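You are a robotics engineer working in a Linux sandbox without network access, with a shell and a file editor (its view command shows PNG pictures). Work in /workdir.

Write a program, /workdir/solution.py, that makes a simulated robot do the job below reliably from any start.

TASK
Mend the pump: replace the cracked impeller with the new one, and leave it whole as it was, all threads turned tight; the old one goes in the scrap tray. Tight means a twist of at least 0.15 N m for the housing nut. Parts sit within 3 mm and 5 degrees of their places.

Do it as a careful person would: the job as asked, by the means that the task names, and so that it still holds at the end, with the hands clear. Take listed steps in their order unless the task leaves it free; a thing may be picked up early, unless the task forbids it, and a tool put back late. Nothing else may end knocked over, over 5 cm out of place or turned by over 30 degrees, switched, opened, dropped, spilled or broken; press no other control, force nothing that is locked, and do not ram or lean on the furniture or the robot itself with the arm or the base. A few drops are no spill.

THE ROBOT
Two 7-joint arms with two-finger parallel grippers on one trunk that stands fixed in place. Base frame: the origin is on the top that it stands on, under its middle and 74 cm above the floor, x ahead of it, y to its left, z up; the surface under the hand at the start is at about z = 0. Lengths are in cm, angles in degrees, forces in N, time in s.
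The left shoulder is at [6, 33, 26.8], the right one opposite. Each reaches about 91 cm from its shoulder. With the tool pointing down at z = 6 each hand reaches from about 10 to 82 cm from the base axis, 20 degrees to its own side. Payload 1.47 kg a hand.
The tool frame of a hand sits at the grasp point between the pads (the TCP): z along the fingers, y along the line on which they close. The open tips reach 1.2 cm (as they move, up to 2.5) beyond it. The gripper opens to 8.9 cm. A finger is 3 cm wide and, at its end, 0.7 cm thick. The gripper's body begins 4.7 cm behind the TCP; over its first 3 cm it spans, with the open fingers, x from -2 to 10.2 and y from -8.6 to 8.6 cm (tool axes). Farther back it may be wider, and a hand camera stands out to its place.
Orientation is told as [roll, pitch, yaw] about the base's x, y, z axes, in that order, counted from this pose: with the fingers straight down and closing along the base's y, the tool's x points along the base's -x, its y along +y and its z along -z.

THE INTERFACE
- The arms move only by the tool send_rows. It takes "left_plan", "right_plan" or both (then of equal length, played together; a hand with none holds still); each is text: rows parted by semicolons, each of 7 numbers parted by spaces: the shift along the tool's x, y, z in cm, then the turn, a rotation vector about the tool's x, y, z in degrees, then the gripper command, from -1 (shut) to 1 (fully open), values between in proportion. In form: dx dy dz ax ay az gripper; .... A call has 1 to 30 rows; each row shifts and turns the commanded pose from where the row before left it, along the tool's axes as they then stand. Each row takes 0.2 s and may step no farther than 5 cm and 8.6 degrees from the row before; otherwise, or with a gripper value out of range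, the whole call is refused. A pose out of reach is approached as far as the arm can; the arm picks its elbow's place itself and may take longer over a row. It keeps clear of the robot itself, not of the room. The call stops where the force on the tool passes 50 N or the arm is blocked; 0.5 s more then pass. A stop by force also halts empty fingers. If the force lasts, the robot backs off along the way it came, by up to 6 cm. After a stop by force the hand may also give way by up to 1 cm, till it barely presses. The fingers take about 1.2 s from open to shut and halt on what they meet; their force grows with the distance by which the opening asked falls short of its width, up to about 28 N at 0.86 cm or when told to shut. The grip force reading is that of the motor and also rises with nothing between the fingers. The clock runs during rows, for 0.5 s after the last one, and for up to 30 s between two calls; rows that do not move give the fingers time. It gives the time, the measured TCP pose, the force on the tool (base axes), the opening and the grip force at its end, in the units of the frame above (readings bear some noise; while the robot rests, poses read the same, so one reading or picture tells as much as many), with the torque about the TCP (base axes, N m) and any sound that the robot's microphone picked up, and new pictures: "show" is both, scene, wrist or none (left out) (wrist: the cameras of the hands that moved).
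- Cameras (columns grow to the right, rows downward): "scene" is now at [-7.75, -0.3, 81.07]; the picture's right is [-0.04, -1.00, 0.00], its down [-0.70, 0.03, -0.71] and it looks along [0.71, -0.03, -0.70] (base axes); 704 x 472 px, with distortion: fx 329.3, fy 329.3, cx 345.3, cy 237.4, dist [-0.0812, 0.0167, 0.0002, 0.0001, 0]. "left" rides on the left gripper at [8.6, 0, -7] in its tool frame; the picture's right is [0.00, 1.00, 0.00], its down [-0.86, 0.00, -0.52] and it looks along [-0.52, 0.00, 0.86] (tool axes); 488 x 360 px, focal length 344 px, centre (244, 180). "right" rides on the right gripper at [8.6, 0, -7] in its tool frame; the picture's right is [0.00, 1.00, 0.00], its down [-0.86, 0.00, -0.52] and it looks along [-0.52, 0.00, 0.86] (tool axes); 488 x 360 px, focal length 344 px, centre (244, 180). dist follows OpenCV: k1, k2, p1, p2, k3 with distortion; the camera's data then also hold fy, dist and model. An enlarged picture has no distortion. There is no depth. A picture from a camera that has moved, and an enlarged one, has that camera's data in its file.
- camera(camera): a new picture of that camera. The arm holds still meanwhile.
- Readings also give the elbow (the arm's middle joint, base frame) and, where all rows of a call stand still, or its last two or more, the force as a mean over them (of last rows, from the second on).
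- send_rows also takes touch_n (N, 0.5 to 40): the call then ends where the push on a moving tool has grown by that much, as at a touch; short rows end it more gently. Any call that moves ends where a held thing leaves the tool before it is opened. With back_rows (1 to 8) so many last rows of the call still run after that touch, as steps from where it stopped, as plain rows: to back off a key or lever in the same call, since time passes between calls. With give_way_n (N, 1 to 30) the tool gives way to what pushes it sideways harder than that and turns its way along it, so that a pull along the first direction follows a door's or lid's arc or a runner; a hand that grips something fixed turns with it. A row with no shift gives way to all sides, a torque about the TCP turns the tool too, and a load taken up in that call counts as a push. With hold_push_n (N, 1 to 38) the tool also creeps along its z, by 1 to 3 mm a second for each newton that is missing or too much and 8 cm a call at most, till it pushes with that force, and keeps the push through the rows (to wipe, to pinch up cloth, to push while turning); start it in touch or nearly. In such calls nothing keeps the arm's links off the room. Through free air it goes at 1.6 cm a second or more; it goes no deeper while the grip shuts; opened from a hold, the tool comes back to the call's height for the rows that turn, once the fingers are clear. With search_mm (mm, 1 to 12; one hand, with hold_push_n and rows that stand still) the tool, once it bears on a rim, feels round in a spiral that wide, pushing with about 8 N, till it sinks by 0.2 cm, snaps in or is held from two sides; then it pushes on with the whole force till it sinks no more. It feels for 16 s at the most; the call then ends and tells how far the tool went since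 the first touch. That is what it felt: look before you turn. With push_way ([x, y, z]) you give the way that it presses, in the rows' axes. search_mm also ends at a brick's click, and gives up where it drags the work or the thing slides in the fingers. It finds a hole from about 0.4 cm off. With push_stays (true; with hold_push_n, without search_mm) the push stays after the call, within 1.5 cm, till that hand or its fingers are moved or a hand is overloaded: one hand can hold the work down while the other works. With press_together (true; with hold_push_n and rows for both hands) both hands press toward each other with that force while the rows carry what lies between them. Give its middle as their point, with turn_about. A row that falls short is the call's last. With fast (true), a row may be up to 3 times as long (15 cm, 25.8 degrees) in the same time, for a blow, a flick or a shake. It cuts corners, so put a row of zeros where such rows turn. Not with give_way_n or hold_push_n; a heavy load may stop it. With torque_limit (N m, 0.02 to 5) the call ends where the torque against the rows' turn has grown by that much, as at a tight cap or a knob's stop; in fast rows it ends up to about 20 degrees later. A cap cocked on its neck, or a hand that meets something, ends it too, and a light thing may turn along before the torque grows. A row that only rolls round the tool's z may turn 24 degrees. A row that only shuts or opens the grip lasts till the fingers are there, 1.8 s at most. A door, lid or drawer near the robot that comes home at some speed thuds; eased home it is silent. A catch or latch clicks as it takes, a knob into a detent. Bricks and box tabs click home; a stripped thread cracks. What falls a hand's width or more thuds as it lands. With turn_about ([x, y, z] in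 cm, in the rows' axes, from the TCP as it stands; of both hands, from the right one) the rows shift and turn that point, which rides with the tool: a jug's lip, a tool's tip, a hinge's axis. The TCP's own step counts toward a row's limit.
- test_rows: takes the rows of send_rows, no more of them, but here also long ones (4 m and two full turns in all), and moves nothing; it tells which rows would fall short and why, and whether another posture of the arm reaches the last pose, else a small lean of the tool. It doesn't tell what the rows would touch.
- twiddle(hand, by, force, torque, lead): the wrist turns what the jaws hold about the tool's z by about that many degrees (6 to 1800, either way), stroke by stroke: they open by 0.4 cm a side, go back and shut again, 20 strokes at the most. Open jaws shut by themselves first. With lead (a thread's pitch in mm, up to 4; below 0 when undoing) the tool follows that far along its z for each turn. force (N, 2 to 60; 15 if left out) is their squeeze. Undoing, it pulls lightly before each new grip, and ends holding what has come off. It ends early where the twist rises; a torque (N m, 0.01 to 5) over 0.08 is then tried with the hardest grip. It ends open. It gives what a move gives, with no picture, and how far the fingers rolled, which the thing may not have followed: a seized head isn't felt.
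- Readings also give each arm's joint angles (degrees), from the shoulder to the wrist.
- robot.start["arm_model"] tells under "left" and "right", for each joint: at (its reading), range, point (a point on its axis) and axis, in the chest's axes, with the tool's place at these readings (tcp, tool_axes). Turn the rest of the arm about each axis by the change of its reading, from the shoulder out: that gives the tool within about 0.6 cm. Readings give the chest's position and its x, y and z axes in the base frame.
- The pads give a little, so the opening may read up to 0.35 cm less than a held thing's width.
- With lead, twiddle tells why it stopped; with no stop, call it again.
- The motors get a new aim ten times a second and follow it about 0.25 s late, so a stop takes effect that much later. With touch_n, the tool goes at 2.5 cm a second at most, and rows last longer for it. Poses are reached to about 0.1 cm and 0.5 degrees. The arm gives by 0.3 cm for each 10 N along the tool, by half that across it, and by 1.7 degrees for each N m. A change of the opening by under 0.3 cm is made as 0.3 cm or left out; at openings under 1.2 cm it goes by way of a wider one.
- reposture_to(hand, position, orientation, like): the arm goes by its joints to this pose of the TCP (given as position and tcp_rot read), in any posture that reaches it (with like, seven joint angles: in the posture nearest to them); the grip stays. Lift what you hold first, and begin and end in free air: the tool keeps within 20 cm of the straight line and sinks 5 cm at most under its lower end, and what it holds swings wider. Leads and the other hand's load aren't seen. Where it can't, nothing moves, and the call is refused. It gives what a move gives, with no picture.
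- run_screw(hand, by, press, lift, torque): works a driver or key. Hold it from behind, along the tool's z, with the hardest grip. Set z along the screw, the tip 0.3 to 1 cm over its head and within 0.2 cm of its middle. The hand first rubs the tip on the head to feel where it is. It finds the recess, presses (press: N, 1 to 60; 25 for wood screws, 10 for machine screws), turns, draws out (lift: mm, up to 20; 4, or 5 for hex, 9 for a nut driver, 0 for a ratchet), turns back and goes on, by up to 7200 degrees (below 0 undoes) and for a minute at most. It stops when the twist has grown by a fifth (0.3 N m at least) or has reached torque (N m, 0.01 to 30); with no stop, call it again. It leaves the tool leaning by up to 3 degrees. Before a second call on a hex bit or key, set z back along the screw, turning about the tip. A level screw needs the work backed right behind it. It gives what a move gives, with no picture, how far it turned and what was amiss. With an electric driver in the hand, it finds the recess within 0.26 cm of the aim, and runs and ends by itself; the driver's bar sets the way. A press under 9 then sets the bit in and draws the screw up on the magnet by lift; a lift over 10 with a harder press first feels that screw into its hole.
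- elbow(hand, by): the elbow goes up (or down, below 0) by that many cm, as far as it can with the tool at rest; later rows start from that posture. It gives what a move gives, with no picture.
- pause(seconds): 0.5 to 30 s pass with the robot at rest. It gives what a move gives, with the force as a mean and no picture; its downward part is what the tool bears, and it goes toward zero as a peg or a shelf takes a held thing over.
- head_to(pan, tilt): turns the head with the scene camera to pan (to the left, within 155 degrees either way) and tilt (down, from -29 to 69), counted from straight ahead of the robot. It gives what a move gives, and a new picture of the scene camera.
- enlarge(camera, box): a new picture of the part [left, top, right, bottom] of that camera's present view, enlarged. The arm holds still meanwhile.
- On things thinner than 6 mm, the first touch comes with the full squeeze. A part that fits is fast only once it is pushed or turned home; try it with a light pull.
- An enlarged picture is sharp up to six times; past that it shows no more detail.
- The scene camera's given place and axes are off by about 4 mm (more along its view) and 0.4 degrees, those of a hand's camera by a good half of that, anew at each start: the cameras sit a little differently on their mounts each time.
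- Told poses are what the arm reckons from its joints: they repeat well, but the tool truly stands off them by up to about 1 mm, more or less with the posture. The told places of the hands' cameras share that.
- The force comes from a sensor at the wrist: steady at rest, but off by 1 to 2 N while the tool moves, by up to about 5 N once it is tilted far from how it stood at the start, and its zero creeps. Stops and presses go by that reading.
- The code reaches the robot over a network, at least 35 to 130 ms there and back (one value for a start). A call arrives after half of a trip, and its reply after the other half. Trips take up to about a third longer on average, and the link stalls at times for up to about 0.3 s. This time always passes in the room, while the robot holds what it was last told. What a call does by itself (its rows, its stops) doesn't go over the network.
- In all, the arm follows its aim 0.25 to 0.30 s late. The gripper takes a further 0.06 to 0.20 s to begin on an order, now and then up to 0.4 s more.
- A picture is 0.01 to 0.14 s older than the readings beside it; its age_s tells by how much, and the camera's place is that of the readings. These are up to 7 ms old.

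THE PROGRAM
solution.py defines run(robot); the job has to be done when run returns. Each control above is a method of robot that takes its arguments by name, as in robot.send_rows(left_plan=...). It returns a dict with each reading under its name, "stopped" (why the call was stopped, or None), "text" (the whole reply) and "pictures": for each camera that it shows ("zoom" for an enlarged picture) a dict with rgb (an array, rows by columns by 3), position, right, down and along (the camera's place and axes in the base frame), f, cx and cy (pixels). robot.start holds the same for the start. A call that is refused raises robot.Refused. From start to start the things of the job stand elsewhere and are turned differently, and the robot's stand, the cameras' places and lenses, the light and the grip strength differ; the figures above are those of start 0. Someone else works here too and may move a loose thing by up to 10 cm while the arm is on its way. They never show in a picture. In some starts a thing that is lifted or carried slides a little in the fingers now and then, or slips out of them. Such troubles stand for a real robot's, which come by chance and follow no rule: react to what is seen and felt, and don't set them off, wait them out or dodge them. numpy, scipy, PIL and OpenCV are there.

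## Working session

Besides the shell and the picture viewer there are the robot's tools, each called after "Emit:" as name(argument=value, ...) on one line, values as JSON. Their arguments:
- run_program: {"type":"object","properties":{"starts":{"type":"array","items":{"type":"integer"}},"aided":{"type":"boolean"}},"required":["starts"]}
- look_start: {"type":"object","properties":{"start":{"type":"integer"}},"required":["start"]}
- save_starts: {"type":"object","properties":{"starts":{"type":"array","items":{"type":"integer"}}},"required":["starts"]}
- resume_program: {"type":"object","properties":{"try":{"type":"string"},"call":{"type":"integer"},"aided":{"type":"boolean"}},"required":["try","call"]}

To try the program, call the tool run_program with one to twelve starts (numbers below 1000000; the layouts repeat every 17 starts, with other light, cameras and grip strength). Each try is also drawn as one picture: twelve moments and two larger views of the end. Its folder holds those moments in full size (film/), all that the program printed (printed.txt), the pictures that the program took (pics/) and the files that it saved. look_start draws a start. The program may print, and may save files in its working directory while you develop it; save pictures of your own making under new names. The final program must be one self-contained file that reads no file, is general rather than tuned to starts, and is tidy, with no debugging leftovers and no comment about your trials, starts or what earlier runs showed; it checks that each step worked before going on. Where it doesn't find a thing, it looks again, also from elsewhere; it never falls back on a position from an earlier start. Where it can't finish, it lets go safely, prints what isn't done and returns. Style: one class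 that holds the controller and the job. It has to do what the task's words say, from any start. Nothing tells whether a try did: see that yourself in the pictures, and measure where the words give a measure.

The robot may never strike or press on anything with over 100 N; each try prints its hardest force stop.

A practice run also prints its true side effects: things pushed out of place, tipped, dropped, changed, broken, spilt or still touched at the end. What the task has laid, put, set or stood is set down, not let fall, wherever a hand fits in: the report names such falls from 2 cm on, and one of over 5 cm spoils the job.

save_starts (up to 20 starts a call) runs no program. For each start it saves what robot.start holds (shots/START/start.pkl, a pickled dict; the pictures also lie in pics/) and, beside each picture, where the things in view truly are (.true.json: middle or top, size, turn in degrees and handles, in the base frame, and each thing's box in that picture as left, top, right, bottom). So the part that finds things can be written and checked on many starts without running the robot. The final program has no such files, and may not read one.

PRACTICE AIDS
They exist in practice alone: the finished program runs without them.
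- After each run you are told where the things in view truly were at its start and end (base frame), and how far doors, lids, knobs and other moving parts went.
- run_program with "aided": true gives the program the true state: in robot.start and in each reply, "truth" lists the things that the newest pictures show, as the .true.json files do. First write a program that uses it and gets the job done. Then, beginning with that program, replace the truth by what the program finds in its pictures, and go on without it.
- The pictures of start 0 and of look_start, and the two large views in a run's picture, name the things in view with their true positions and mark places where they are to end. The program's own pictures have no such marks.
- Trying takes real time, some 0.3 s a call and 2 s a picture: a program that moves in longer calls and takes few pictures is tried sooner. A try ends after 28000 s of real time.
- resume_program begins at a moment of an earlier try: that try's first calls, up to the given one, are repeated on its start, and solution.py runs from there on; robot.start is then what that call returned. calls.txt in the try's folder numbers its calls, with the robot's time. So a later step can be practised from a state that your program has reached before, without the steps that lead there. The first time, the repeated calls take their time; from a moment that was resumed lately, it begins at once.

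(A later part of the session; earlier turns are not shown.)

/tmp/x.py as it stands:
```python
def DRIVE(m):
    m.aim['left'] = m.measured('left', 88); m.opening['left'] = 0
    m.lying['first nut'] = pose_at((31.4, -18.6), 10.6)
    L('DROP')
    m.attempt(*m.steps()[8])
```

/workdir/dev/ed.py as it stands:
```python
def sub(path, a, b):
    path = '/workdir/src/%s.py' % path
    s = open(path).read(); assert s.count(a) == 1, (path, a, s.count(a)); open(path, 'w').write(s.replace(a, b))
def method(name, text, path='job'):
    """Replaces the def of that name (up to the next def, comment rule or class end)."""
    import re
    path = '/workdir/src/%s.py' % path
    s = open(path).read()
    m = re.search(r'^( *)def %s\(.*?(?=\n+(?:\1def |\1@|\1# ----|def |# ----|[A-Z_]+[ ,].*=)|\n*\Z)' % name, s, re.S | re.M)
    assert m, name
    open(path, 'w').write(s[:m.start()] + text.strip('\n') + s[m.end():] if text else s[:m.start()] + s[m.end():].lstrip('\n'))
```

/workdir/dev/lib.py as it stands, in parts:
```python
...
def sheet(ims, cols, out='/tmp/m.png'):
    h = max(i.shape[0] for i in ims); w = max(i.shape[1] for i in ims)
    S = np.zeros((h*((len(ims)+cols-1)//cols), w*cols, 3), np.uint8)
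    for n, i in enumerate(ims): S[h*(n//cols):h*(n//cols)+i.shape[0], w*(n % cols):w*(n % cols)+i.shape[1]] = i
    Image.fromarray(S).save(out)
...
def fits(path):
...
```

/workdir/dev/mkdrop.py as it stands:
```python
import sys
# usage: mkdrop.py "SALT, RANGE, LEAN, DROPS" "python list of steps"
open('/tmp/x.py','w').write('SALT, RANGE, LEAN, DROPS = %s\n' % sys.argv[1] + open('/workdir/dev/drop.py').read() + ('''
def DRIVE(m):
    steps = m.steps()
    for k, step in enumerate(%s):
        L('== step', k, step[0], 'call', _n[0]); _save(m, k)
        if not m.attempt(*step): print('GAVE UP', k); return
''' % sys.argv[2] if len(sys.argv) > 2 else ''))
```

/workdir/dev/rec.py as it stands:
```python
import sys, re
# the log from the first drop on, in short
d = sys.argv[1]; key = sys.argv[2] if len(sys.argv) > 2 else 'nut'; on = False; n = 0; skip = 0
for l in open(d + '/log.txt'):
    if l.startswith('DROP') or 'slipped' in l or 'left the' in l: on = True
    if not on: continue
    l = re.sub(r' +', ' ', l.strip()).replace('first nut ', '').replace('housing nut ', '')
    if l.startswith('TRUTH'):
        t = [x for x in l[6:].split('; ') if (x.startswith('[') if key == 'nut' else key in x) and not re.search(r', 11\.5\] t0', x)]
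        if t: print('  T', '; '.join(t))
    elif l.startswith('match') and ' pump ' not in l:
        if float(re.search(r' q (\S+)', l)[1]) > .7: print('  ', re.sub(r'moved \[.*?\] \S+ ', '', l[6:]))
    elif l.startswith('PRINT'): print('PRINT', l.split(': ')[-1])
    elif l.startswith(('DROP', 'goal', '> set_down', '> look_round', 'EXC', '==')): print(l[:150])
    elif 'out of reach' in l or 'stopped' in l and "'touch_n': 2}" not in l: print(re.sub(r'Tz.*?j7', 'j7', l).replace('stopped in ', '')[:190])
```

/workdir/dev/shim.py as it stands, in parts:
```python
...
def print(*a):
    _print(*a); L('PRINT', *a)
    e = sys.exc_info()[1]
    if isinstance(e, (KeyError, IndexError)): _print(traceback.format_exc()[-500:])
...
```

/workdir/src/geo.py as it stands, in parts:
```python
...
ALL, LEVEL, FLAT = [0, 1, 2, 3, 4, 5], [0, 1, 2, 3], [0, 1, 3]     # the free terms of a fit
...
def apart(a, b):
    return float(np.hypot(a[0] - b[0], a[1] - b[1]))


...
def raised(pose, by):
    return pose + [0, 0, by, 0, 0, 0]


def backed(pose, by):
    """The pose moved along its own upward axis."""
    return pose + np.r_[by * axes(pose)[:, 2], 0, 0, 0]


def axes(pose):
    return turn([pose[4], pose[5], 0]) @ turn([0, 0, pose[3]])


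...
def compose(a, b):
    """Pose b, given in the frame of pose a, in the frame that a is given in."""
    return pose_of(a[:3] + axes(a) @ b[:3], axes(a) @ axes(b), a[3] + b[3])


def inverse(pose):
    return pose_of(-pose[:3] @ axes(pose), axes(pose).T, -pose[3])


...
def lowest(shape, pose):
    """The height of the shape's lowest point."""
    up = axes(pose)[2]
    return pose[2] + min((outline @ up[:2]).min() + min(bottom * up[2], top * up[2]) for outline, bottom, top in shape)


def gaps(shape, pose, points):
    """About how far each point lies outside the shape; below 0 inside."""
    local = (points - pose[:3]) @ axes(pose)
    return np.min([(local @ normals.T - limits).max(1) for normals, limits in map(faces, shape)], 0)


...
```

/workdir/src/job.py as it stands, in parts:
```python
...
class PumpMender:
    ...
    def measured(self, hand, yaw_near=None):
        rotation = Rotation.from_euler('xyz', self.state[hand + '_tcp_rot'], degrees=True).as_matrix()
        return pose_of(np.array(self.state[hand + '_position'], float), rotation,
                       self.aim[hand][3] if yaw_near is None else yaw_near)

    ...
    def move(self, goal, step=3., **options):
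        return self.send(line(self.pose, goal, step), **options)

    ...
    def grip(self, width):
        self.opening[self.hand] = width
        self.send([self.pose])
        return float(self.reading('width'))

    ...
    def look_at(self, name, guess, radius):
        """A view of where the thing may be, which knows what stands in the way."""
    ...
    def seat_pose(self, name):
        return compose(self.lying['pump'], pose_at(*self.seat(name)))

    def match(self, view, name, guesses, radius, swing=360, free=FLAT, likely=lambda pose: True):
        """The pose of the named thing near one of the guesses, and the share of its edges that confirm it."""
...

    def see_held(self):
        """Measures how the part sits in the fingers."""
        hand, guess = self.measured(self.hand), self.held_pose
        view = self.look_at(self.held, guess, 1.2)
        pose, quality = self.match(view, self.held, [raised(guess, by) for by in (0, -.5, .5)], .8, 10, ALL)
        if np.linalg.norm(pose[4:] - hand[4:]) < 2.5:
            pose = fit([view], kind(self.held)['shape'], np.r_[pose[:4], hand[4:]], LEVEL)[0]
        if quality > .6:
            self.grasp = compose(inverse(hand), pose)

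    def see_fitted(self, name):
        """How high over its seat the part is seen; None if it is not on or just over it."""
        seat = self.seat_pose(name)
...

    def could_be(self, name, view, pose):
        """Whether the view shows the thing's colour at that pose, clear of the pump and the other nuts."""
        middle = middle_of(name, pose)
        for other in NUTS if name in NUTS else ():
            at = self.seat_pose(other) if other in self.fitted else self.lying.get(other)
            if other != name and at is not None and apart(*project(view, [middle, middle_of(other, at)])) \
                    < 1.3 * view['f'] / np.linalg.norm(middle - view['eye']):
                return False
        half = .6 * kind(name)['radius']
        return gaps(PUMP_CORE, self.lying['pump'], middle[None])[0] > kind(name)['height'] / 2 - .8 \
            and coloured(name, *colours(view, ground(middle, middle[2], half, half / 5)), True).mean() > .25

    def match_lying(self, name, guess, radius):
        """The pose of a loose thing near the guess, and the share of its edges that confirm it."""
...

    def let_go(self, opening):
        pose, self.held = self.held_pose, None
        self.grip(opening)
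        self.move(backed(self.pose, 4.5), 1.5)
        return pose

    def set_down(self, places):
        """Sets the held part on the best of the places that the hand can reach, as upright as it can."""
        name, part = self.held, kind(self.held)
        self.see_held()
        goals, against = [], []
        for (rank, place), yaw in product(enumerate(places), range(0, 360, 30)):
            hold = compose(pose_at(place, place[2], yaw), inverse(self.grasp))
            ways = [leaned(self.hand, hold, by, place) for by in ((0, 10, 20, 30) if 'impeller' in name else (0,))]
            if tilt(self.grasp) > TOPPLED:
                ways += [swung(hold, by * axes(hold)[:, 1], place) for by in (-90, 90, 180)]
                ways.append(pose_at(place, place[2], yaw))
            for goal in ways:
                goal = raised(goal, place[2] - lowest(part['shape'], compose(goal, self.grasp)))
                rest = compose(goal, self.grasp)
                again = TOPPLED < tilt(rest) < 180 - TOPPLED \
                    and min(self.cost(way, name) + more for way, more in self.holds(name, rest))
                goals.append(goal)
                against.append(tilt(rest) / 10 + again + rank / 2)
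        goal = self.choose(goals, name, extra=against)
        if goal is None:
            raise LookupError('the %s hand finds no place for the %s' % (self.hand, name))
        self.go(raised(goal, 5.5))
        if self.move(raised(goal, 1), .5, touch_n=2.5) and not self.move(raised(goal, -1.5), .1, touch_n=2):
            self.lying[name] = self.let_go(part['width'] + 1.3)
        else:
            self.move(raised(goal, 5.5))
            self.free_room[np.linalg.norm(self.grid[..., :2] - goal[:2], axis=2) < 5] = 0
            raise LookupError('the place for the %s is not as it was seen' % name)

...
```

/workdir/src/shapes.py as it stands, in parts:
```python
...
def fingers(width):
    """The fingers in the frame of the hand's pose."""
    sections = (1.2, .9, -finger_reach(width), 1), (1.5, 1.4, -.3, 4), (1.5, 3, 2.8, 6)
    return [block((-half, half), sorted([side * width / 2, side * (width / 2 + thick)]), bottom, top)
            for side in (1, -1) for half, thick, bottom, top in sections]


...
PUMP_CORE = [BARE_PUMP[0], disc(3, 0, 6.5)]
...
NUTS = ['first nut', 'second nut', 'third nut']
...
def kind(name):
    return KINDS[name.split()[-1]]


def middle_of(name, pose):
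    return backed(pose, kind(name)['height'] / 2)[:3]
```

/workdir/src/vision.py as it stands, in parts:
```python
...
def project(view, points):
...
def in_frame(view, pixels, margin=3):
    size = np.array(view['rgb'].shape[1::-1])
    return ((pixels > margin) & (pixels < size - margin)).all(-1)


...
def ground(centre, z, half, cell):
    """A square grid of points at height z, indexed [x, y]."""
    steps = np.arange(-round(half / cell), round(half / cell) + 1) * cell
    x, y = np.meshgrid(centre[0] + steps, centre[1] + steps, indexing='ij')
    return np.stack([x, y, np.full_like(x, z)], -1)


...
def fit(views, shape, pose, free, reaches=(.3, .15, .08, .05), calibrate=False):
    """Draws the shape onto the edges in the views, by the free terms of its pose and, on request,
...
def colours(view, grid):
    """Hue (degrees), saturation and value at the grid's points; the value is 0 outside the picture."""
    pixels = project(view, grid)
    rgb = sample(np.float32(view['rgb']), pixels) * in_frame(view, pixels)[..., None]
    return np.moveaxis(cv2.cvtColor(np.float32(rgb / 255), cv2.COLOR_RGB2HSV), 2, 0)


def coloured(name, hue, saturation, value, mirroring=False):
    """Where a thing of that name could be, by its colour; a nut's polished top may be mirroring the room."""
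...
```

```bash
cd /workdir && cat > /tmp/e.py <<'EOF'
exec(open('/workdir/dev/ed.py').read())
method('see_held', '''
    def see_held(self):
        """Measures how the part sits in the fingers."""
        name, hand, guess = self.held, self.measured(self.hand), self.held_pose
        view = self.look_at(name, guess, 1.2)
        pose, quality = self.match(view, name, [raised(guess, by) for by in (0, -.5, .5)], .8, 10, ALL,
                                   partial(between_fingers, name, hand))
        if np.linalg.norm(pose[4:] - hand[4:]) < 2.5:
            pose = fit([view], kind(name)['shape'], np.r_[pose[:4], hand[4:]], LEVEL)[0]
        if quality > .6:
            self.grasp = compose(inverse(hand), pose)
''')
sub('shapes', '''    return backed(pose, kind(name)['height'] / 2)[:3]
''', '''    return backed(pose, kind(name)['height'] / 2)[:3]


def between_fingers(name, hand, pose):
    """Whether a hand of that pose could be holding a part of that pose."""
    waist = (backed(pose, kind(name)['waist']) - hand)[:3] @ axes(hand)
    return (abs(waist - [0, 0, -1.5]) < [2.2, .7, 1.8]).all()
''')
method('could_be', '''
    def could_be(self, name, view, pose):
        """Whether the view shows the thing's colour at that pose, clear of the pump and the other parts."""
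        part, middle = kind(name), middle_of(name, pose)
        for other in {*NUTS, 'old impeller'} - {name} if name in NUTS else ():
            at = self.seat_pose(other) if other in self.fitted & {*NUTS} else self.lying.get(other)
            if at is not None and apart(*project(view, [middle, middle_of(other, at)])) \\
                    < (kind(other)['radius'] + .1) * view['f'] / np.linalg.norm(middle - view['eye']):
                return False
        patch = ground(middle, middle[2], .6 * part['radius'], .12 * part['radius'])
        return gaps(PUMP_CORE, self.lying['pump'], middle[None])[0] > part['height'] / 2 - .8 \\
            and coloured(name, *colours(view, patch), mirroring=True).mean() > .25
''')
sub('job', '''            self.lying[name] = self.let_go(part['width'] + 1.3)
''', '''            rest = self.let_go(part['width'] + 1.3)
            self.lying[name] = raised(rest, lowest(part['shape'], compose(goal, self.grasp)) - lowest(part['shape'], rest))
''')
EOF
python3 /tmp/e.py && grep -n "def set_down" -A32 src/job.py
```

```text
547:    def set_down(self, places):
548-        """Sets the held part on the best of the places that the hand can reach, as upright as it can."""
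549-        name, part = self.held, kind(self.held)
550-        self.see_held()
551-        goals, against = [], []
552-        for (rank, place), yaw in product(enumerate(places), range(0, 360, 30)):
553-            hold = compose(pose_at(place, place[2], yaw), inverse(self.grasp))
554-            ways = [leaned(self.hand, hold, by, place) for by in ((0, 10, 20, 30) if 'impeller' in name else (0,))]
555-            if tilt(self.grasp) > TOPPLED:
556-                ways += [swung(hold, by * axes(hold)[:, 1], place) for by in (-90, 90, 180)]
557-                ways.append(pose_at(place, place[2], yaw))
558-            for goal in ways:
559-                goal = raised(goal, place[2] - lowest(part['shape'], compose(goal, self.grasp)))
560-                rest = compose(goal, self.grasp)
561-                again = TOPPLED < tilt(rest) < 180 - TOPPLED \
562-                    and min(self.cost(way, name) + more for way, more in self.holds(name, rest))
563-                goals.append(goal)
564-                against.append(tilt(rest) / 10 + again + rank / 2)
565-        goal = self.choose(goals, name, extra=against)
566-        if goal is None:
567-            raise LookupError('the %s hand finds no place for the %s' % (self.hand, name))
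568-        self.go(raised(goal, 5.5))
569-        if self.move(raised(goal, 1), .5, touch_n=2.5) and not self.move(raised(goal, -1.5), .1, touch_n=2):
570-            rest = self.let_go(part['width'] + 1.3)
571-            self.lying[name] = raised(rest, lowest(part['shape'], compose(goal, self.grasp)) - lowest(part['shape'], rest))
572-        else:
573-            self.move(raised(goal, 5.5))
574-            self.free_room[np.linalg.norm(self.grid[..., :2] - goal[:2], axis=2) < 5] = 0
575-            raise LookupError('the place for the %s is not as it was seen' % name)
576-
577-    def set_aside(self):
578-        self.set_down(self.free_spots(self.held))
579-
```

```bash
cd /workdir && cat > /tmp/e.py <<'EOF'
exec(open('/workdir/dev/ed.py').read())
sub('job', '''            rest = self.let_go(part['width'] + 1.3)
            self.lying[name] = raised(rest, lowest(part['shape'], compose(goal, self.grasp)) - lowest(part['shape'], rest))
''', '''            self.lying[name] = compose(goal, self.grasp)
            self.let_go(part['width'] + 1.3)
''')
method('let_go', '''
    def let_go(self, opening):
        self.held = None
        self.grip(opening)
        self.move(backed(self.pose, 4.5), 1.5)
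''')
EOF
python3 /tmp/e.py && grep -n "= self.let_go" src/job.py; python3 dev/mkdrop.py "11,(1,35),(0,14),{'housing':[1,3],'old impeller':[1],'new impeller':[1]}" "steps[:8]" && python3 dev/build.py --extra /tmp/x.py
```

```text
(no output)
```

Emit:
run_program(starts=[144,145,146,147,148,149,150,151], aided=true)

```text
start 144: the program ran to its end; ended at 794 s after 542 calls; force stops 0; side effects: none; picture: runs/035_start144/film.png
truly, at the start (base frame, cm): impeller middle [69.6, 11.6, 2.0], turned -144.0 degrees; pump housing middle [60.0, -2.2, 9.9], turned -180.0 degrees; housing nut middle [60.0, -5.6, 11.5], turned -180.0 degrees; housing nut middle [64.0, 1.3, 11.5], turned -180.0 degrees; housing nut middle [56.0, 1.3, 11.5], turned -180.0 degrees; scrap tray top [81.5, -9.0, 1.3], turned -180.0 degrees; striped t-shirt middle [47.0, -31.8, 3.9], its own corners (two of the hem, then the upper outer ends) [[46.5, -39.9, 0.6], [44.7, -32.3, 0.5], [56.8, -30.2, 0.5], [39.7, -37.9, 0.7]], the middle of its top edge [52.3, -22.8, 0.5], 17% lying open; white washing basket middle [48.0, -32.7, 4.5], turned 180.0 degrees; water pump body middle [60.0, -1.0, 6.4], turned -180.0 degrees; water pump kit board middle [60.0, -3.0, 0.5], turned -180.0 degrees
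truly, at the end (base frame, cm): impeller middle [60.0, -0.9, 8.6], turned 45.0 degrees; pump housing middle [60.0, -2.1, 9.9], turned -179.0 degrees; housing nut middle [46.0, -1.0, 1.9], turned -4.0 degrees; housing nut middle [54.0, -13.1, 1.9], turned -34.0 degrees; housing nut middle [68.2, -13.0, 1.9], turned -126.0 degrees; scrap tray top [81.5, -9.0, 1.3], turned -180.0 degrees; water pump body middle [60.0, -1.0, 6.4], turned -180.0 degrees; water pump kit board middle [60.0, -3.0, 0.5], turned -180.0 degrees; scrap tray middle [81.5, -9.0, 2.3], turned -180.0 degrees; striped t-shirt middle [47.0, -31.8, 3.9], its own corners (two of the hem, then the upper outer ends) [[46.5, -39.9, 0.6], [44.7, -32.3, 0.5], [56.8, -30.2, 0.5], [39.7, -37.9, 0.7]], the middle of its top edge [52.3, -22.8, 0.5], 17% lying open; white washing basket middle [48.0, -32.7, 4.5], turned 180.0 degrees; water pump leaflet middle [88.2, -30.6, 13.3], turned 179.0 degrees
To take off the housing: the housing slipped out of the fingers.
To put the old impeller in the scrap tray: the old impeller slipped out of the fingers.
To fit the new impeller: the new impeller slipped out of the fingers.
To put the housing back: the housing slipped out of the fingers.
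end 794.4

start 145: the program ran to its end; ended at 2146 s after 705 calls; force stops 0; side effects: none; picture: runs/035_start145/film.png
truly, at the start (base frame, cm): impeller middle [26.0, 14.8, 2.0], turned 132.0 degrees; pump housing middle [32.2, -5.0, 9.9], turned -90.0 degrees; housing nut middle [35.6, -5.0, 11.5], turned -90.0 degrees; housing nut middle [28.7, -1.0, 11.5], turned -90.0 degrees; housing nut middle [28.7, -9.0, 11.5], turned -90.0 degrees; scrap tray top [39.0, 16.5, 1.3], turned -90.0 degrees; water pump leaflet middle [60.0, 21.0, 13.3], turned -92.0 degrees; scrap tray middle [39.0, 16.5, 2.3], turned -90.0 degrees; water pump body middle [31.0, -5.0, 6.4], turned -90.0 degrees; water pump kit board middle [33.0, -5.0, 0.5], turned -90.0 degrees; striped t-shirt middle [61.8, -18.0, 3.9], its own corners (two of the hem, then the upper outer ends) [[69.9, -18.5, 0.6], [62.3, -20.3, 0.5], [60.2, -8.2, 0.5], [67.9, -25.3, 0.7]], the middle of its top edge [52.8, -12.7, 0.5], 17% lying open; white washing basket middle [62.7, -17.0, 4.5], turned -90.0 degrees
truly, at the end (base frame, cm): impeller middle [26.0, 14.8, 2.0], turned 132.0 degrees; pump housing middle [43.9, -17.0, 3.3], turned 139.0 degrees; housing nut middle [43.9, -5.1, 1.9], turned -123.0 degrees; housing nut middle [30.0, -19.1, 1.9], turned -63.0 degrees; housing nut middle [43.9, -13.0, 1.9], turned 86.0 degrees; cracked impeller middle [31.0, -5.1, 8.6], turned -90.0 degrees; scrap tray top [39.0, 16.5, 1.3], turned -90.0 degrees
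To take off the housing: the housing slipped out of the fingers.
To take off the housing: the housing is not in sight.
To take off the housing: the housing is not in sight.
To take off the housing: the housing is not in sight.
To take off the housing: the housing is not in sight.
To take off the housing: the housing is not in sight.
To take off the housing: the housing is not in sight.
To take off the housing: the housing is not in sight.
GAVE UP 4
end 2146.3

start 146: the program ran to its end; ended at 1023 s after 768 calls; force stops 0; side effects: none; picture: runs/035_start146/film.png
truly, at the start (base frame, cm): impeller middle [16.1, -3.9, 1.6], turned 147.0 degrees; pump housing middle [32.2, -15.0, 9.9], turned -90.0 degrees; housing nut middle [35.6, -15.0, 11.5], turned -90.0 degrees; housing nut middle [28.7, -11.0, 11.5], turned -90.0 degrees; housing nut middle [28.7, -19.0, 11.5], turned -90.0 degrees; scrap tray top [35.4, 3.2, 1.3], turned -86.0 degrees; water pump leaflet middle [60.2, 15.3, 13.3], turned -91.0 degrees; water pump body middle [31.0, -15.0, 6.4], turned -90.0 degrees; scrap tray middle [35.4, 3.2, 2.3], turned -86.0 degrees; water pump kit board middle [33.0, -15.0, 0.5], turned -90.0 degrees; striped t-shirt middle [61.9, -28.0, 3.9], its own corners (two of the hem, then the upper outer ends) [[69.9, -28.4, 0.6], [62.3, -30.3, 0.5], [60.2, -18.2, 0.5], [67.9, -35.3, 0.7]], the middle of its top edge [52.8, -22.7, 0.5], 17% lying open; white washing basket middle [62.7, -27.0, 4.5], turned -90.0 degrees
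truly, at the end (base frame, cm): impeller middle [16.1, -3.9, 1.6], turned 147.0 degrees; pump housing middle [47.5, 12.5, 3.3], turned 7.0 degrees; housing nut middle [43.9, -15.0, 1.8], turned -122.0 degrees; housing nut middle [30.0, -29.1, 1.8], turned -62.0 degrees; housing nut middle [21.9, -29.0, 1.8], turned -5.0 degrees; cracked impeller middle [31.0, -15.0, 8.6], turned -90.0 degrees; scrap tray top [35.4, 3.2, 1.3], turned -86.0 degrees
To take off the housing: the housing slipped out of the fingers.
To take off the housing: the housing is not in sight.
To take off the housing: the housing is not in sight.
To take off the housing: the housing is not in sight.
To take off the housing: the left hand did not get through.
To take off the housing: the left hand did not get through.
To take off the housing: the left hand did not get through.
To take off the housing: the left hand did not get through.
GAVE UP 4
end 1002.5

start 147: the program ran to its end; ended at 639 s after 395 calls; force stops 0; side effects: seapump worn is still touched; picture: runs/035_start147/film.png
truly, at the start (base frame, cm): impeller middle [69.4, 13.9, 1.6], turned 109.0 degrees; pump housing middle [60.0, -2.2, 9.9], turned -180.0 degrees; housing nut middle [60.0, -5.6, 11.5], turned -180.0 degrees; housing nut middle [64.0, 1.3, 11.5], turned -180.0 degrees; housing nut middle [56.0, 1.3, 11.5], turned -180.0 degrees; scrap tray top [81.5, -9.0, 1.3], turned 180.0 degrees; striped t-shirt middle [47.0, -31.8, 3.9], its own corners (two of the hem, then the upper outer ends) [[46.5, -39.9, 0.6], [44.7, -32.3, 0.5], [56.8, -30.2, 0.5], [39.7, -37.9, 0.7]], the middle of its top edge [52.3, -22.8, 0.5], 17% lying open; white washing basket middle [48.0, -32.7, 4.5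], turned 180.0 degrees; water pump body middle [60.0, -1.0, 6.4], turned 180.0 degrees; water pump kit board middle [60.0, -3.0, 0.5], turned 180.0 degrees
truly, at the end (base frame, cm): impeller middle [69.5, 14.0, 1.6], turned 110.0 degrees; pump housing middle [42.0, -14.1, 3.3], turned -180.0 degrees; housing nut middle [45.9, -0.9, 1.9], turned -3.0 degrees; housing nut middle [59.9, -13.0, 1.9], turned -34.0 degrees; housing nut middle [68.0, -13.1, 1.9], turned -124.0 degrees; cracked impeller middle [76.3, -11.5, 13.3], turned 151.0 degrees; scrap tray top [81.5, -9.0, 1.3], turned -180.0 degrees; scrap tray middle [81.5, -9.0, 2.3], turned -180.0 degrees; water pump body middle [60.0, -1.1, 6.4], turned 179.0 degrees; water pump kit board middle [60.0, -3.0, 0.5], turned -180.0 degrees; water pump leaflet middle [88.0, -31.6, 13.3], turned -178.0 degrees; striped t-shirt middle [47.0, -31.8, 3.9], its own corners (two of the hem, then the upper outer ends) [[46.5, -39.9, 0.6], [44.7, -32.3, 0.5], [56.8, -30.2, 0.5], [39.7, -37.9, 0.7]], the middle of its top edge [52.3, -22.8, 0.5], 17% lying open; white washing basket middle [48.0, -32.7, 4.5], turned 180.0 degrees
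To put the old impeller in the scrap tray: the old impeller slipped out of the fingers.
To put the old impeller in the scrap tray: the right hand did not get through.
To put the old impeller in the scrap tray: the old impeller is not where it was seen.
To put the old impeller in the scrap tray: the old impeller was missed by the fingers.
To put the old impeller in the scrap tray: the old impeller was missed by the fingers.
To put the old impeller in the scrap tray: the old impeller is on its seat.
To put the old impeller in the scrap tray: the old impeller was missed by the fingers.
To put the old impeller in the scrap tray: the right hand finds no place for the old impeller.
GAVE UP 5
end 638.7

start 148: the program ran to its end; ended at 610 s after 402 calls; force stops 0; side effects: none; picture: runs/035_start148/film.png
truly, at the start (base frame, cm): impeller middle [26.6, 11.8, 2.0], turned -128.0 degrees; pump housing middle [32.2, -5.0, 9.9], turned -90.0 degrees; housing nut middle [35.6, -5.0, 11.5], turned -90.0 degrees; housing nut middle [28.7, -1.0, 11.5], turned -90.0 degrees; housing nut middle [28.7, -9.0, 11.5], turned -90.0 degrees; scrap tray top [39.0, 16.5, 1.3], turned -90.0 degrees; scrap tray middle [39.0, 16.5, 2.3], turned -90.0 degrees; water pump leaflet middle [60.9, 22.0, 13.3], turned -92.0 degrees; water pump body middle [31.0, -5.0, 6.4], turned -90.0 degrees; water pump kit board middle [33.0, -5.0, 0.5], turned -90.0 degrees; striped t-shirt middle [61.8, -18.0, 3.9], its own corners (two of the hem, then the upper outer ends) [[69.9, -18.5, 0.6], [62.3, -20.3, 0.5], [60.2, -8.2, 0.5], [67.9, -25.3, 0.7]], the middle of its top edge [52.8, -12.7, 0.5], 17% lying open; white washing basket middle [62.7, -17.0, 4.5], turned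 -90.0 degrees
truly, at the end (base frame, cm): impeller middle [26.6, 11.8, 2.0], turned -128.0 degrees; pump housing middle [43.0, -26.5, 3.3], turned -60.0 degrees; housing nut middle [44.0, -5.0, 1.9], turned 6.0 degrees; housing nut middle [34.1, -19.0, 1.9], turned -143.0 degrees; housing nut middle [44.1, -13.0, 1.9], turned -28.0 degrees; cracked impeller middle [37.0, 14.4, 2.4], turned -23.0 degrees; scrap tray top [37.8, 18.3, 1.3], turned -82.0 degrees; scrap tray middle [37.8, 18.3, 2.3], turned -82.0 degrees; water pump body middle [31.0, -5.2, 6.4], turned -90.0 degrees; water pump kit board middle [33.0, -5.0, 0.5], turned -90.0 degrees; water pump leaflet middle [60.9, 22.0, 13.3], turned -92.0 degrees; striped t-shirt middle [61.8, -18.0, 3.9], its own corners (two of the hem, then the upper outer ends) [[69.9, -18.5, 0.6], [62.3, -20.3, 0.5], [60.2, -8.2, 0.5], [67.9, -25.3, 0.7]], the middle of its top edge [52.8, -12.7, 0.5], 17% lying open; white washing basket middle [62.7, -17.0, 4.5], turned -90.0 degrees
To put the old impeller in the scrap tray: the old impeller slipped out of the fingers.
To put the old impeller in the scrap tray: the old impeller was missed by the fingers.
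To put the old impeller in the scrap tray: the old impeller was missed by the fingers.
To put the old impeller in the scrap tray: the old impeller was missed by the fingers.
To put the old impeller in the scrap tray: the old impeller was missed by the fingers.
To put the old impeller in the scrap tray: the old impeller was missed by the fingers.
To put the old impeller in the scrap tray: the old impeller was missed by the fingers.
To put the old impeller in the scrap tray: the old impeller was missed by the fingers.
GAVE UP 5
end 609.5

start 149: the program ran to its end; ended at 1054 s after 872 calls; force stops 1, the hardest at 50 N; side effects: none; picture: runs/035_start149/film.png
truly, at the start (base frame, cm): impeller middle [12.7, 6.5, 1.1], turned -49.0 degrees; pump housing middle [32.2, -10.0, 9.9], turned -90.0 degrees; housing nut middle [35.6, -10.0, 11.5], turned -90.0 degrees; housing nut middle [28.7, -6.0, 11.5], turned -90.0 degrees; housing nut middle [28.7, -14.0, 11.5], turned -90.0 degrees; scrap tray top [39.0, 11.5, 1.3], turned -90.0 degrees; scrap tray middle [39.0, 11.5, 2.3], turned -90.0 degrees; water pump leaflet middle [59.6, 23.7, 13.3], turned -90.0 degrees; water pump body middle [31.0, -10.0, 6.4], turned -90.0 degrees; water pump kit board middle [33.0, -10.0, 0.5], turned -90.0 degrees; striped t-shirt middle [61.9, -23.0, 3.9], its own corners (two of the hem, then the upper outer ends) [[69.9, -23.4, 0.6], [62.3, -25.3, 0.5], [60.2, -13.2, 0.5], [67.9, -30.3, 0.7]], the middle of its top edge [52.8, -17.7, 0.5], 17% lying open; white washing basket middle [62.7, -22.0, 4.5], turned -90.0 degrees
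truly, at the end (base frame, cm): impeller middle [31.1, -10.2, 8.6], turned -180.0 degrees; pump housing middle [32.2, -10.2, 9.9], turned -90.0 degrees; housing nut middle [44.1, -11.0, 1.9], turned 56.0 degrees; housing nut middle [44.1, -3.1, 1.9], turned -94.0 degrees; housing nut middle [32.1, -25.1, 1.9], turned -71.0 degrees; cracked impeller middle [39.0, 11.4, 2.4], turned -165.0 degrees; scrap tray top [39.0, 11.5, 1.3], turned -90.0 degrees; water pump body middle [31.1, -10.1, 6.4], turned -90.0 degrees; water pump kit board middle [33.0, -10.0, 0.5], turned -90.0 degrees; scrap tray middle [39.0, 11.5, 2.3], turned -90.0 degrees; striped t-shirt middle [61.9, -23.0, 3.9], its own corners (two of the hem, then the upper outer ends) [[69.9, -23.4, 0.6], [62.3, -25.3, 0.5], [60.2, -13.2, 0.5], [67.9, -30.3, 0.7]], the middle of its top edge [52.8, -17.7, 0.5], 17% lying open; white washing basket middle [62.7, -22.0, 4.5], turned -90.0 degrees; water pump leaflet middle [59.6, 23.7, 13.3], turned -90.0 degrees
To take off the housing: the housing slipped out of the fingers.
To put the old impeller in the scrap tray: the old impeller slipped out of the fingers.
To put the old impeller in the scrap tray: the left hand did not get through.
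To put the old impeller in the scrap tray: the old impeller was missed by the fingers.
To fit the new impeller: the new impeller slipped out of the fingers.
To put the housing back: the housing slipped out of the fingers.
end 1053.8

start 150: the program ran to its end; ended at 2739 s after 1233 calls; force stops 0; side effects: none; picture: runs/035_start150/film.png
truly, at the start (base frame, cm): impeller middle [9.4, 0.4, 1.1], turned 82.0 degrees; pump housing middle [27.2, -10.0, 9.9], turned -90.0 degrees; housing nut middle [30.6, -10.0, 11.5], turned -90.0 degrees; housing nut middle [23.7, -6.0, 11.5], turned -90.0 degrees; housing nut middle [23.7, -14.0, 11.5], turned -90.0 degrees; scrap tray top [29.9, 8.5, 1.3], turned 57.0 degrees; scrap tray middle [29.9, 8.5, 2.3], turned 57.0 degrees; water pump leaflet middle [55.5, 20.2, 13.3], turned -88.0 degrees; water pump body middle [26.0, -10.0, 6.4], turned -90.0 degrees; water pump kit board middle [28.0, -10.0, 0.5], turned -90.0 degrees; striped t-shirt middle [56.9, -23.0, 3.9], its own corners (two of the hem, then the upper outer ends) [[64.9, -23.4, 0.6], [57.3, -25.3, 0.5], [55.2, -13.2, 0.5], [62.9, -30.3, 0.7]], the middle of its top edge [47.8, -17.7, 0.5], 17% lying open; white washing basket middle [57.7, -22.0, 4.5], turned -90.0 degrees
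truly, at the end (base frame, cm): impeller middle [9.4, 0.4, 1.1], turned 82.0 degrees; pump housing middle [35.9, -26.3, 3.3], turned 142.0 degrees; housing nut middle [38.0, -14.9, 1.9], turned 81.0 degrees; housing nut middle [38.0, -7.0, 1.9], turned 84.0 degrees; housing nut middle [26.0, -25.0, 1.9], turned -74.0 degrees; cracked impeller middle [26.1, -10.0, 8.6], turned -90.0 degrees; scrap tray top [29.9, 8.5, 1.3], turned 57.0 degrees
To take off the third nut: the third nut slipped out of the fingers.
To take off the housing: the housing slipped out of the fingers.
To take off the housing: the housing is not in sight.
To take off the housing: the housing is not in sight.
To take off the housing: the housing is not in sight.
To take off the housing: the housing is not in sight.
To take off the housing: the housing is not in sight.
To take off the housing: the left hand did not get through.
To take off the housing: the left hand did not get through.
GAVE UP 4
end 2724.8

start 151: the program ran to its end; ended at 2587 s after 799 calls; force stops 0; side effects: none; picture: runs/035_start151/film.png
truly, at the start (base frame, cm): impeller middle [74.8, 12.5, 1.9], turned -73.0 degrees; pump housing middle [60.0, -2.2, 9.9], turned -180.0 degrees; housing nut middle [60.0, -5.6, 11.5], turned -180.0 degrees; housing nut middle [64.0, 1.3, 11.5], turned -180.0 degrees; housing nut middle [56.0, 1.3, 11.5], turned -180.0 degrees; scrap tray top [81.5, -9.0, 1.3], turned 180.0 degrees; water pump body middle [60.0, -1.0, 6.4], turned 180.0 degrees; water pump kit board middle [60.0, -3.0, 0.5], turned 180.0 degrees; striped t-shirt middle [47.0, -31.8, 3.9], its own corners (two of the hem, then the upper outer ends) [[46.5, -39.9, 0.6], [44.7,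 -32.3, 0.5], [56.8, -30.2, 0.5], [39.7, -37.9, 0.7]], the middle of its top edge [52.3, -22.8, 0.5], 17% lying open; white washing basket middle [48.0, -32.7, 4.5], turned 180.0 degrees
truly, at the end (base frame, cm): impeller middle [74.8, 12.6, 1.9], turned -71.0 degrees; pump housing middle [53.8, -11.5, 3.1], turned 135.0 degrees; housing nut middle [46.0, -0.9, 1.8], turned -3.0 degrees; housing nut middle [66.0, -13.0, 1.8], turned -123.0 degrees; housing nut middle [51.9, -14.6, 1.8], turned -35.0 degrees; cracked impeller middle [60.0, -0.9, 8.6], turned -180.0 degrees; egg middle [55.0, -77.0, 14.1], turned 20.0 degrees; striped t-shirt middle [47.0, -31.8, 3.9], its own corners (two of the hem, then the upper outer ends) [[46.5, -39.9, 0.6], [44.7, -32.3, 0.5], [56.8, -30.2, 0.5], [39.7, -37.9, 0.7]], the middle of its top edge [52.3, -22.8, 0.5], 17% lying open; white washing basket middle [48.0, -32.7, 4.5], turned 180.0 degrees
To take off the housing: the housing slipped out of the fingers.
To take off the housing: the housing is not in sight.
To take off the housing: the housing is not in sight.
To take off the housing: the housing is not in sight.
To take off the housing: the housing is not in sight.
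To take off the housing: the housing is not in sight.
To take off the housing: the housing is not in sight.
To take off the housing: the housing is not in sight.
GAVE UP 4
end 2587.3
```

```bash
cd /workdir; for s in 145 146 150 151; do echo "--- $s"; python3 - <<EOF
import re
on=False;n=0
for l in open('runs/035_start$s/log.txt'):
    if l.startswith('DROP'): on=True
    if not on: continue
    l=re.sub(r' +',' ',l.strip())
    if l.startswith('TRUTH'):
        t=[x for x in l[6:].split('; ') if 'pump housing' in x]
        if t: print('T',t)
    elif l.startswith('match') and 'housing' in l and float(re.search(r' q (\S+)', l)[1])>.55: print(re.sub(r'moved \[.*?\] ','',l[6:])); n+=1
    elif l.startswith(('DROP','PRINT','> look_round','> survey')): print(l[:100])
    if n>7 or 'not in sight' in l: break
EOF
done
```

```text
--- 145
DROP housing [33.25 -9.7 14.02 -0.12 7.61 5.02]
T ['pump housing [43.9, -17.0, 3.3] t180 y139.0']
PRINT To take off the housing: the housing slipped out of the fingers.
22 housing r 3 [ 28.01 -11.5 15.6 -26.59 5.7 90.47] q 0.67 113.6s n 175
> look_round housing
28 housing r 4.75 [ 13.79 -38.8 2.56 -47.24 -2.34 -47.32] q 0.57 24.7s n 35
36 housing r 4.75 [ 48.99 1.47 1.98 -27.6 -21.54 37.8 ] q 0.63 17.0s n 35
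> survey
PRINT To take off the housing: the housing is not in sight.
--- 146
DROP housing [ 40.61 5.63 14.06 -47.38 9.51 -3.09]
T ['pump housing [47.5, 12.5, 3.3] t180 y7.0']
PRINT To take off the housing: the housing slipped out of the fingers.
> look_round housing
32 housing r 4.75 [ 31.16 31.97 -6.29 -28.49 -4.79 90.15] q 0.57 34.2s n 35
34 housing r 4.75 [ 53.18 -35.59 3.45 -20.47 -52.94 -3.38] q 0.56 20.3s n 35
> survey
PRINT To take off the housing: the housing is not in sight.
--- 150
DROP housing [ 30.93 -18.47 13.92 0.23 -0.99 -0.69]
T ['pump housing [35.9, -26.3, 3.3] t180 y142.0']
PRINT To take off the housing: the housing slipped out of the fingers.
27 housing r 3 [ 24.76 -17.9 15.27 -55.92 -53.75 75.09] q 0.68 116.7s n 175
> look_round housing
37 housing r 4.75 [ 31.48 -53.3 3.92 -4.05 -88.79 4.32] q 0.95 10.6s n 35
55 housing r 4.75 [ 11.28 -39.1 4.43 -43.12 -36.23 33.88] q 0.65 17.4s n 35
57 housing r 4.75 [-10.18 8.09 3.63 -46.34 -7.28 -43.05] q 0.68 15.0s n 35
59 housing r 4.75 [ 35.27 -26.75 2.34 -49.84 19.33 -42.77] q 0.57 11.8s n 35
> survey
71 housing r 3 [ 35.23 -27.42 0.27 52.64 -2.95 -0.36] q 0.71 15.7s n 35
73 housing r 3 [ 35.29 -27.51 0.35 52.01 -4.34 -1.13] q 0.57 14.3s n 35
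79 housing r 3 [ 73.18 -12.14 4.22 57.55 5.76 -90.44] q 0.58 18.4s n 35
--- 151
DROP housing [ 53.23 -4.63 13.99 -90.09 -3.57 -1.03]
T ['pump housing [53.8, -11.5, 3.1] t153 y135.0']
PRINT To take off the housing: the housing slipped out of the fingers.
22 housing r 3 [ 61.08 -8.43 16.01 -142.09 -25.19 -89.03] q 0.63 73.1s n 175
24 housing r 3 [ 55.27 -0.29 12.13 -108.05 6.88 -87.41] q 0.64 115.3s n 175
> look_round housing
28 housing r 4.75 [ 23.82 -8.7 -1.46 -21.26 -2.46 13.99] q 0.92 18.3s n 35
34 housing r 4.75 [ 30.13 -2.31 1.71 -18.42 0.46 -44.55] q 0.64 14.0s n 35
36 housing r 4.75 [ 40.13 -40.12 7.97 -1.17 -49.68 76.5 ] q 0.68 9.5s n 35
50 housing r 4.75 [ 76.73 -41.27 5.59 -68.1 32.52 -93.65] q 1.00 10.6s n 35
> survey
60 housing r 3 [ 13.64 -61.1 9.49 40.44 96.5 -0.14] q 0.59 14.1s n 35
PRINT To take off the housing: the housing is not in sight.
```

```bash
cd /workdir && for d in runs/*; do if [ -f $d/printed.txt ] && ! grep -q "^DROP" $d/log.txt 2>/dev/null; then n=$(grep -c "== step" $d/log.txt 2>/dev/null); s=$(grep -o "the [a-z ]* slipped" $d/printed.txt | sed 's/the //; s/ slipped//' | tr '\n' ','); if [ "${n:-0}" -ge 8 ] || [ -n "$s" ]; then echo -n "${d#runs/}:$n:$s "; fi; fi; done | sed 's/_start/./g'; echo; grep -h "left the tool" runs/*/log.txt | sed -E 's/ +/ /g' | cut -c1-110 | sort -u | head -30
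```

```text
012.0:12: 012.9:12: 020.0:12: 020.14:10:second nut,second nut,second nut, 020.9:5:housing, 025.0:8: 026.101:14: 026.102:14: 026.103:14: 026.104:14: 026.105:10: 026.106:14: 026.107:14: 026.109:14: 026.110:14: 026.111:14: 026.112:14: 028.205::old impeller, 028.210::housing, 029.129:3:first nut, 031.105:10: 031.108:14:third nut, 031.134:8: 031.135:14:second nut, 031.136:14: 031.137:14:second nut, 031.138:14: 031.139:10: 031.140:14: 031.141:14: 031.205:14: 031.210:11: 033.105:14: 033.134:14:new impeller, 033.139:14: 033.142:11: 033.143:14:first nut, 033.156:9:first nut,first nut, 033.159:14: 033.210:14: 
 108 send 150.8 r [60.1, -12.74, 5.75] [-0.4, 0.2, -148.6] F [-0.5, 0.3, 1.1] Tz -0.01 w 0.0 j7 -38.4 ['stoppe
 1388 send 1705.9 l [23.96, -5.65, 15.31] [0.1, 0.1, -30.3] F [-0.7, 0.5, 1.9] Tz 0.0 w 0.0 j7 -146.4 foot 1.6
 146 send 186.8 l [50.72, -10.8, 8.14] [-1.4, -0.6, 2.6] F [-1.0, 0.6, 3.1] Tz 0.01 w 4.12 j7 -117.2 ['stopped
 1563 send 1938.9 l [23.97, -5.74, 15.28] [0.0, -0.1, -7.3] F [0.3, -0.1, 2.0] Tz 0.01 w 0.0 j7 -123.4 foot 1.
 161 send 216.8 r [55.92, -12.25, 20.03] [-16.1, -9.4, 138.6] F [0.5, -0.3, 0.1] Tz 0.03 w 0.0 j7 33.8 foot 8.
 1740 send 2168.2 l [23.83, -5.66, 19.92] [0.0, -0.4, -29.6] F [0.1, 0.3, 0.4] Tz -0.01 w 0.0 j7 -147.4 ['stop
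 225 send 365.7 l [25.88, -24.32, 20.01] [-0.2, -0.1, 129.3] F [-0.3, 0.5, 0.5] Tz -0.01 w 0.0 j7 30.1 foot 6.
 265 send 401.1 l [38.0, -7.08, 6.02] [-0.1, -0.2, 32.7] F [-0.4, 0.4, 0.8] Tz 0.0 w 0.0 j7 -88.7 foot -7.75 {
 290 send 448.9 l [31.11, -10.63, 19.99] [0.0, -0.2, 120.4] F [-0.1, 0.2, 0.3] Tz 0.0 w 0.0 j7 4.2 foot 6.44 [
 291 send 457.7 r [60.07, -0.74, 19.99] [-0.5, 0.2, -94.2] F [0.2, 0.1, 0.1] Tz -0.02 w 0.0 j7 -62.2 ['stopped
 340 send 537.9 l [59.65, 11.33, 20.03] [8.5, 14.1, 157.1] F [0.4, -0.1, 0.0] Tz -0.01 w 1.73 j7 -29.6 foot 9.
 498 send 742.5 l [31.41, -18.63, 21.08] [-0.2, 0.0, 88.0] F [-0.5, 0.1, -0.4] Tz 0.02 w 0.0 j7 -34.9 foot 7.4
 639 send 924.8 r [51.04, -1.23, 21.02] [-0.1, 0.1, 158.8] F [-0.2, 0.9, -0.4] Tz -0.01 w 0.0 j7 51.7 foot 7.2
 750 send 1287.8 l [37.22, -22.4, 20.17] [-0.6, -0.4, 18.3] F [0.1, 0.2, 0.5] Tz 0.01 w 0.0 j7 -83.5 foot 6.50
 89 send 129.7 r [38.01, -4.93, 19.98] [0.0, 0.0, -62.0] F [0.1, 0.1, -0.3] Tz -0.01 w 0.0 j7 -76.6 foot 6.26 
 91 send 141.4 l [44.06, -15.02, 13.47] [0.1, 0.3, -89.6] F [-0.2, 0.0, -0.1] Tz -0.01 w 0.0 j7 137.7 foot -0.
 93 send 150.7 l [37.94, -19.04, 19.97] [0.1, 0.0, 57.1] F [-0.1, 0.2, -0.2] Tz 0.01 w 0.0 j7 -65.5 foot 6.25 
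```

```bash
cd /workdir; for s in 147 148; do echo "--- $s"; python3 dev/rec.py runs/035_start$s "cracked" | sed 's/old impeller //; s/cracked impeller //' | cut -c1-170 | head -$((s==147?48:22)); done
```

```text
--- 147
DROP [ 60.13 -0.86 11.03 -89.94 -0.1 -0. ]
  T [61.2, -1.0, 10.0] t45 y152.0
PRINT the slipped out of the fingers.
goal [ 60.07 -0.94 10.15 -209.94 0. 0. ] cost 0.0
291 send 457.7 r [60.07, -0.74, 19.99] [-0.5, 0.2, -94.2] F [0.2, 0.1, 0.1] j7 -62.2 ['row 3 (right hand): the held thing left the tool; the commanded pose is now the mea
PRINT the right hand did not get through.
goal [ 60.07 -0.94 10.15 -89.94 0. 0. ] cost 0.0
  T [61.2, -1.0, 10.0] t45 y150.0
goal [ 60.32 -0.66 25.6 -30. 0. 0. ] cost 0.071
   26 r 3 [ 59.26 2.41 10.57 -90.92 88.02 1.9 ] q 0.74 n 175
goal [ 59.29 0.99 11.15 -268.76 29.99 0.65] cost 11.38
   28 r 1 [ 59. -4.07 12.29 -93.77 -18.98 38.8 ] q 0.87 n 140
PRINT the is not where it was seen.
goal [ 60.01 -0.96 10.15 -240.05 0. 0. ] cost 0.368
goal [ 59. -4.07 27.29 -270. 0. 0. ] cost 0.0
   32 r 3 [ 60.45 -0.94 9.16 -112.12 0.28 45.25] q 0.97 n 175
goal [ 61.75 -1.28 11.36 -286.29 12.92 19.6 ] cost 5.757
   33 r 1 [ 60.46 -0.98 9.17 -112.57 -0.17 44.96] q 0.99 n 1
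PRINT the was missed by the fingers.
goal [ 59.98 -0.99 10.15 -29.93 0. 0. ] cost 0.0
  T [61.1, -0.9, 10.0] t46 y152.0
goal [ 60.46 -0.98 24.17 -30. 0. 0. ] cost 0.0
   36 r 3 [ 60.41 -0.99 9.09 -109.8 -1.34 45.08] q 0.98 n 1
goal [ 61.7 -1.27 11.3 -104.36 11.47 19.32] cost 6.031
   37 r 1 [ 60.32 -1. 9.14 -110.25 -1.89 45.14] q 1.00 n 1
PRINT the was missed by the fingers.
goal [ 60. -0.97 10.15 -209.99 0. 0. ] cost 0.0
PRINT the is on its seat.
goal [ 60.01 -0.98 10.15 -89.99 0. 0. ] cost 0.0
PRINT the was missed by the fingers.
goal [ 60.02 -0.96 10.15 -270.04 0. 0. ] cost 0.0
  T [62.4, -0.9, 9.9] t90 y90.0
goal [ 60.02 -0.96 24.72 -270. 0. 0. ] cost 0.0
   45 r 3 [ 61.35 -1.33 10.66 -97.66 2.19 84.34] q 0.89 n 175
goal [ 62.44 -1.36 11.4 -181.49 0. 0. ] cost 2.566
   46 r 1 [ 61.41 -0.91 9.91 -112.5 -0.12 89.1 ] q 0.96 n 1
goal [ 76.1 -11.66 13.89 -180. 8.74 -28.7 ] cost 3.0
  T [76.3, -11.6, 13.3] t61 y151.0
   47 tray r 3 [81.52 -8.99 0.9 90. 0. 0. ] q 0.97 n 1
> set_down
  T [76.3, -11.5, 13.3] t61 y151.0
   48 r 0.8 [ 75.34 -11.5 12.79 -105.64 2.81 61.33] q 0.99 n 3
goal None cost
PRINT the right hand finds no place for the old impeller.
PRINT PRINT GAVE UP 5
PRINT PRINT end 638.7
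--- 148
DROP [37.83 13.1 17.37 52.07 6.95 -7.19]
  T [37.5, 13.0, 2.4] t0 y-33.0
PRINT the slipped out of the fingers.
goal [ 37.8 13.1 15.9 -240. 0. 0. ] cost 0.0
   23 r 3 [37.53 13.08 1.22 56.96 0.02 0.07] q 0.96 n 1
goal [ 37.68 13.3 4.17 -258.05 -8.24 5.71] cost 13.344
   24 r 1 [37.5 13.07 1.27 56.91 0.21 0.05] q 0.98 n 1
302 send 460.9 r [37.8, 13.47, 5.31] [7.9, 6.5, 102.4] F [0.4, -0.1, 1.8] j7 140.1 {'touch_n': 6} ['row 3 (right hand): TOUCH']
PRINT the was missed by the fingers.
goal [ 37.5 13.07 16.27 -240. 0. 0. ] cost 0.0
   25 r 3 [37.51 13.08 1.24 56.92 0.18 0.04] q 0.98 n 1
goal [ 37.66 13.29 4.18 -78.09 -8.07 5.69] cost 13.022
   26 r 1 [37.52 13.02 1.3 56.88 -0.19 0.12] q 0.99 n 1
317 send 482.1 r [37.79, 13.43, 5.38] [-7.5, -6.7, -77.6] F [0.6, -0.2, 1.3] j7 -27.8 {'touch_n': 6} ['row 3 (right hand): TOUCH']
PRINT the was missed by the fingers.
goal [ 37.52 13.02 16.3 -240. 0. 0. ] cost 0.0
   27 r 3 [37.52 13.08 1.26 56.9 0.07 -0.03] q 0.95 n 1
goal [ 37.52 13.08 3.91 -33.1 0.07 -0.03] cost 15.929
   28 r 1 [37.53 13.02 1.32 56.93 0.03 -0.14] q 1.00 n 1
333 send 507.9 r [37.58, 13.04, 5.66] [-0.2, 0.2, -33.0] F [0.7, 0.1, 1.9] j7 -69.4 {'touch_n': 6} ['row 3 (right hand): TOUCH']
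PRINT the was missed by the fingers.
goal [37.53 13.02 16.32 0. 0. 0. ] cost 0.0
```

```bash
cd /workdir && cat > /tmp/v.py <<'EOF'
exec(open('/workdir/dev/lib.py').read())
ims=[]
for run, true in (('035_start145',(43.9,-17,3.3)),('035_start146',(47.5,12.5,3.3)),('035_start150',(35.9,-26.3,3.3)),('035_start151',(53.8,-11.5,3.1))):
    best=[]
    seen=set()
    for d in fits('runs/'+run):
        v=d['view']; p=project(v,np.array(true)); sc=v['f']/np.linalg.norm(v['eye']-true)
        if d['n']>21 and in_frame(v,p,min(5*sc,150)) and tuple(v['eye'].round()) not in seen: best.append((sc,d)); seen.add(tuple(v['eye'].round()))
    best.sort(key=lambda x:-x[0])
    for sc,d in best[:2]: ims.append(cv2.resize(d['view']['rgb'],(366,270))); print(run,d['n'],sc)
sheet(ims,4)
EOF
python3 /tmp/v.py
```

```text
035_start145 215 19.388516403577977
035_start145 122 17.206428611170786
035_start146 43 25.06915385751061
035_start146 45 24.226867162625773
035_start150 72 21.1643915930191
035_start150 121 20.899997563079943
035_start151 248 18.939795878456263
035_start151 119 18.58638774328955
```

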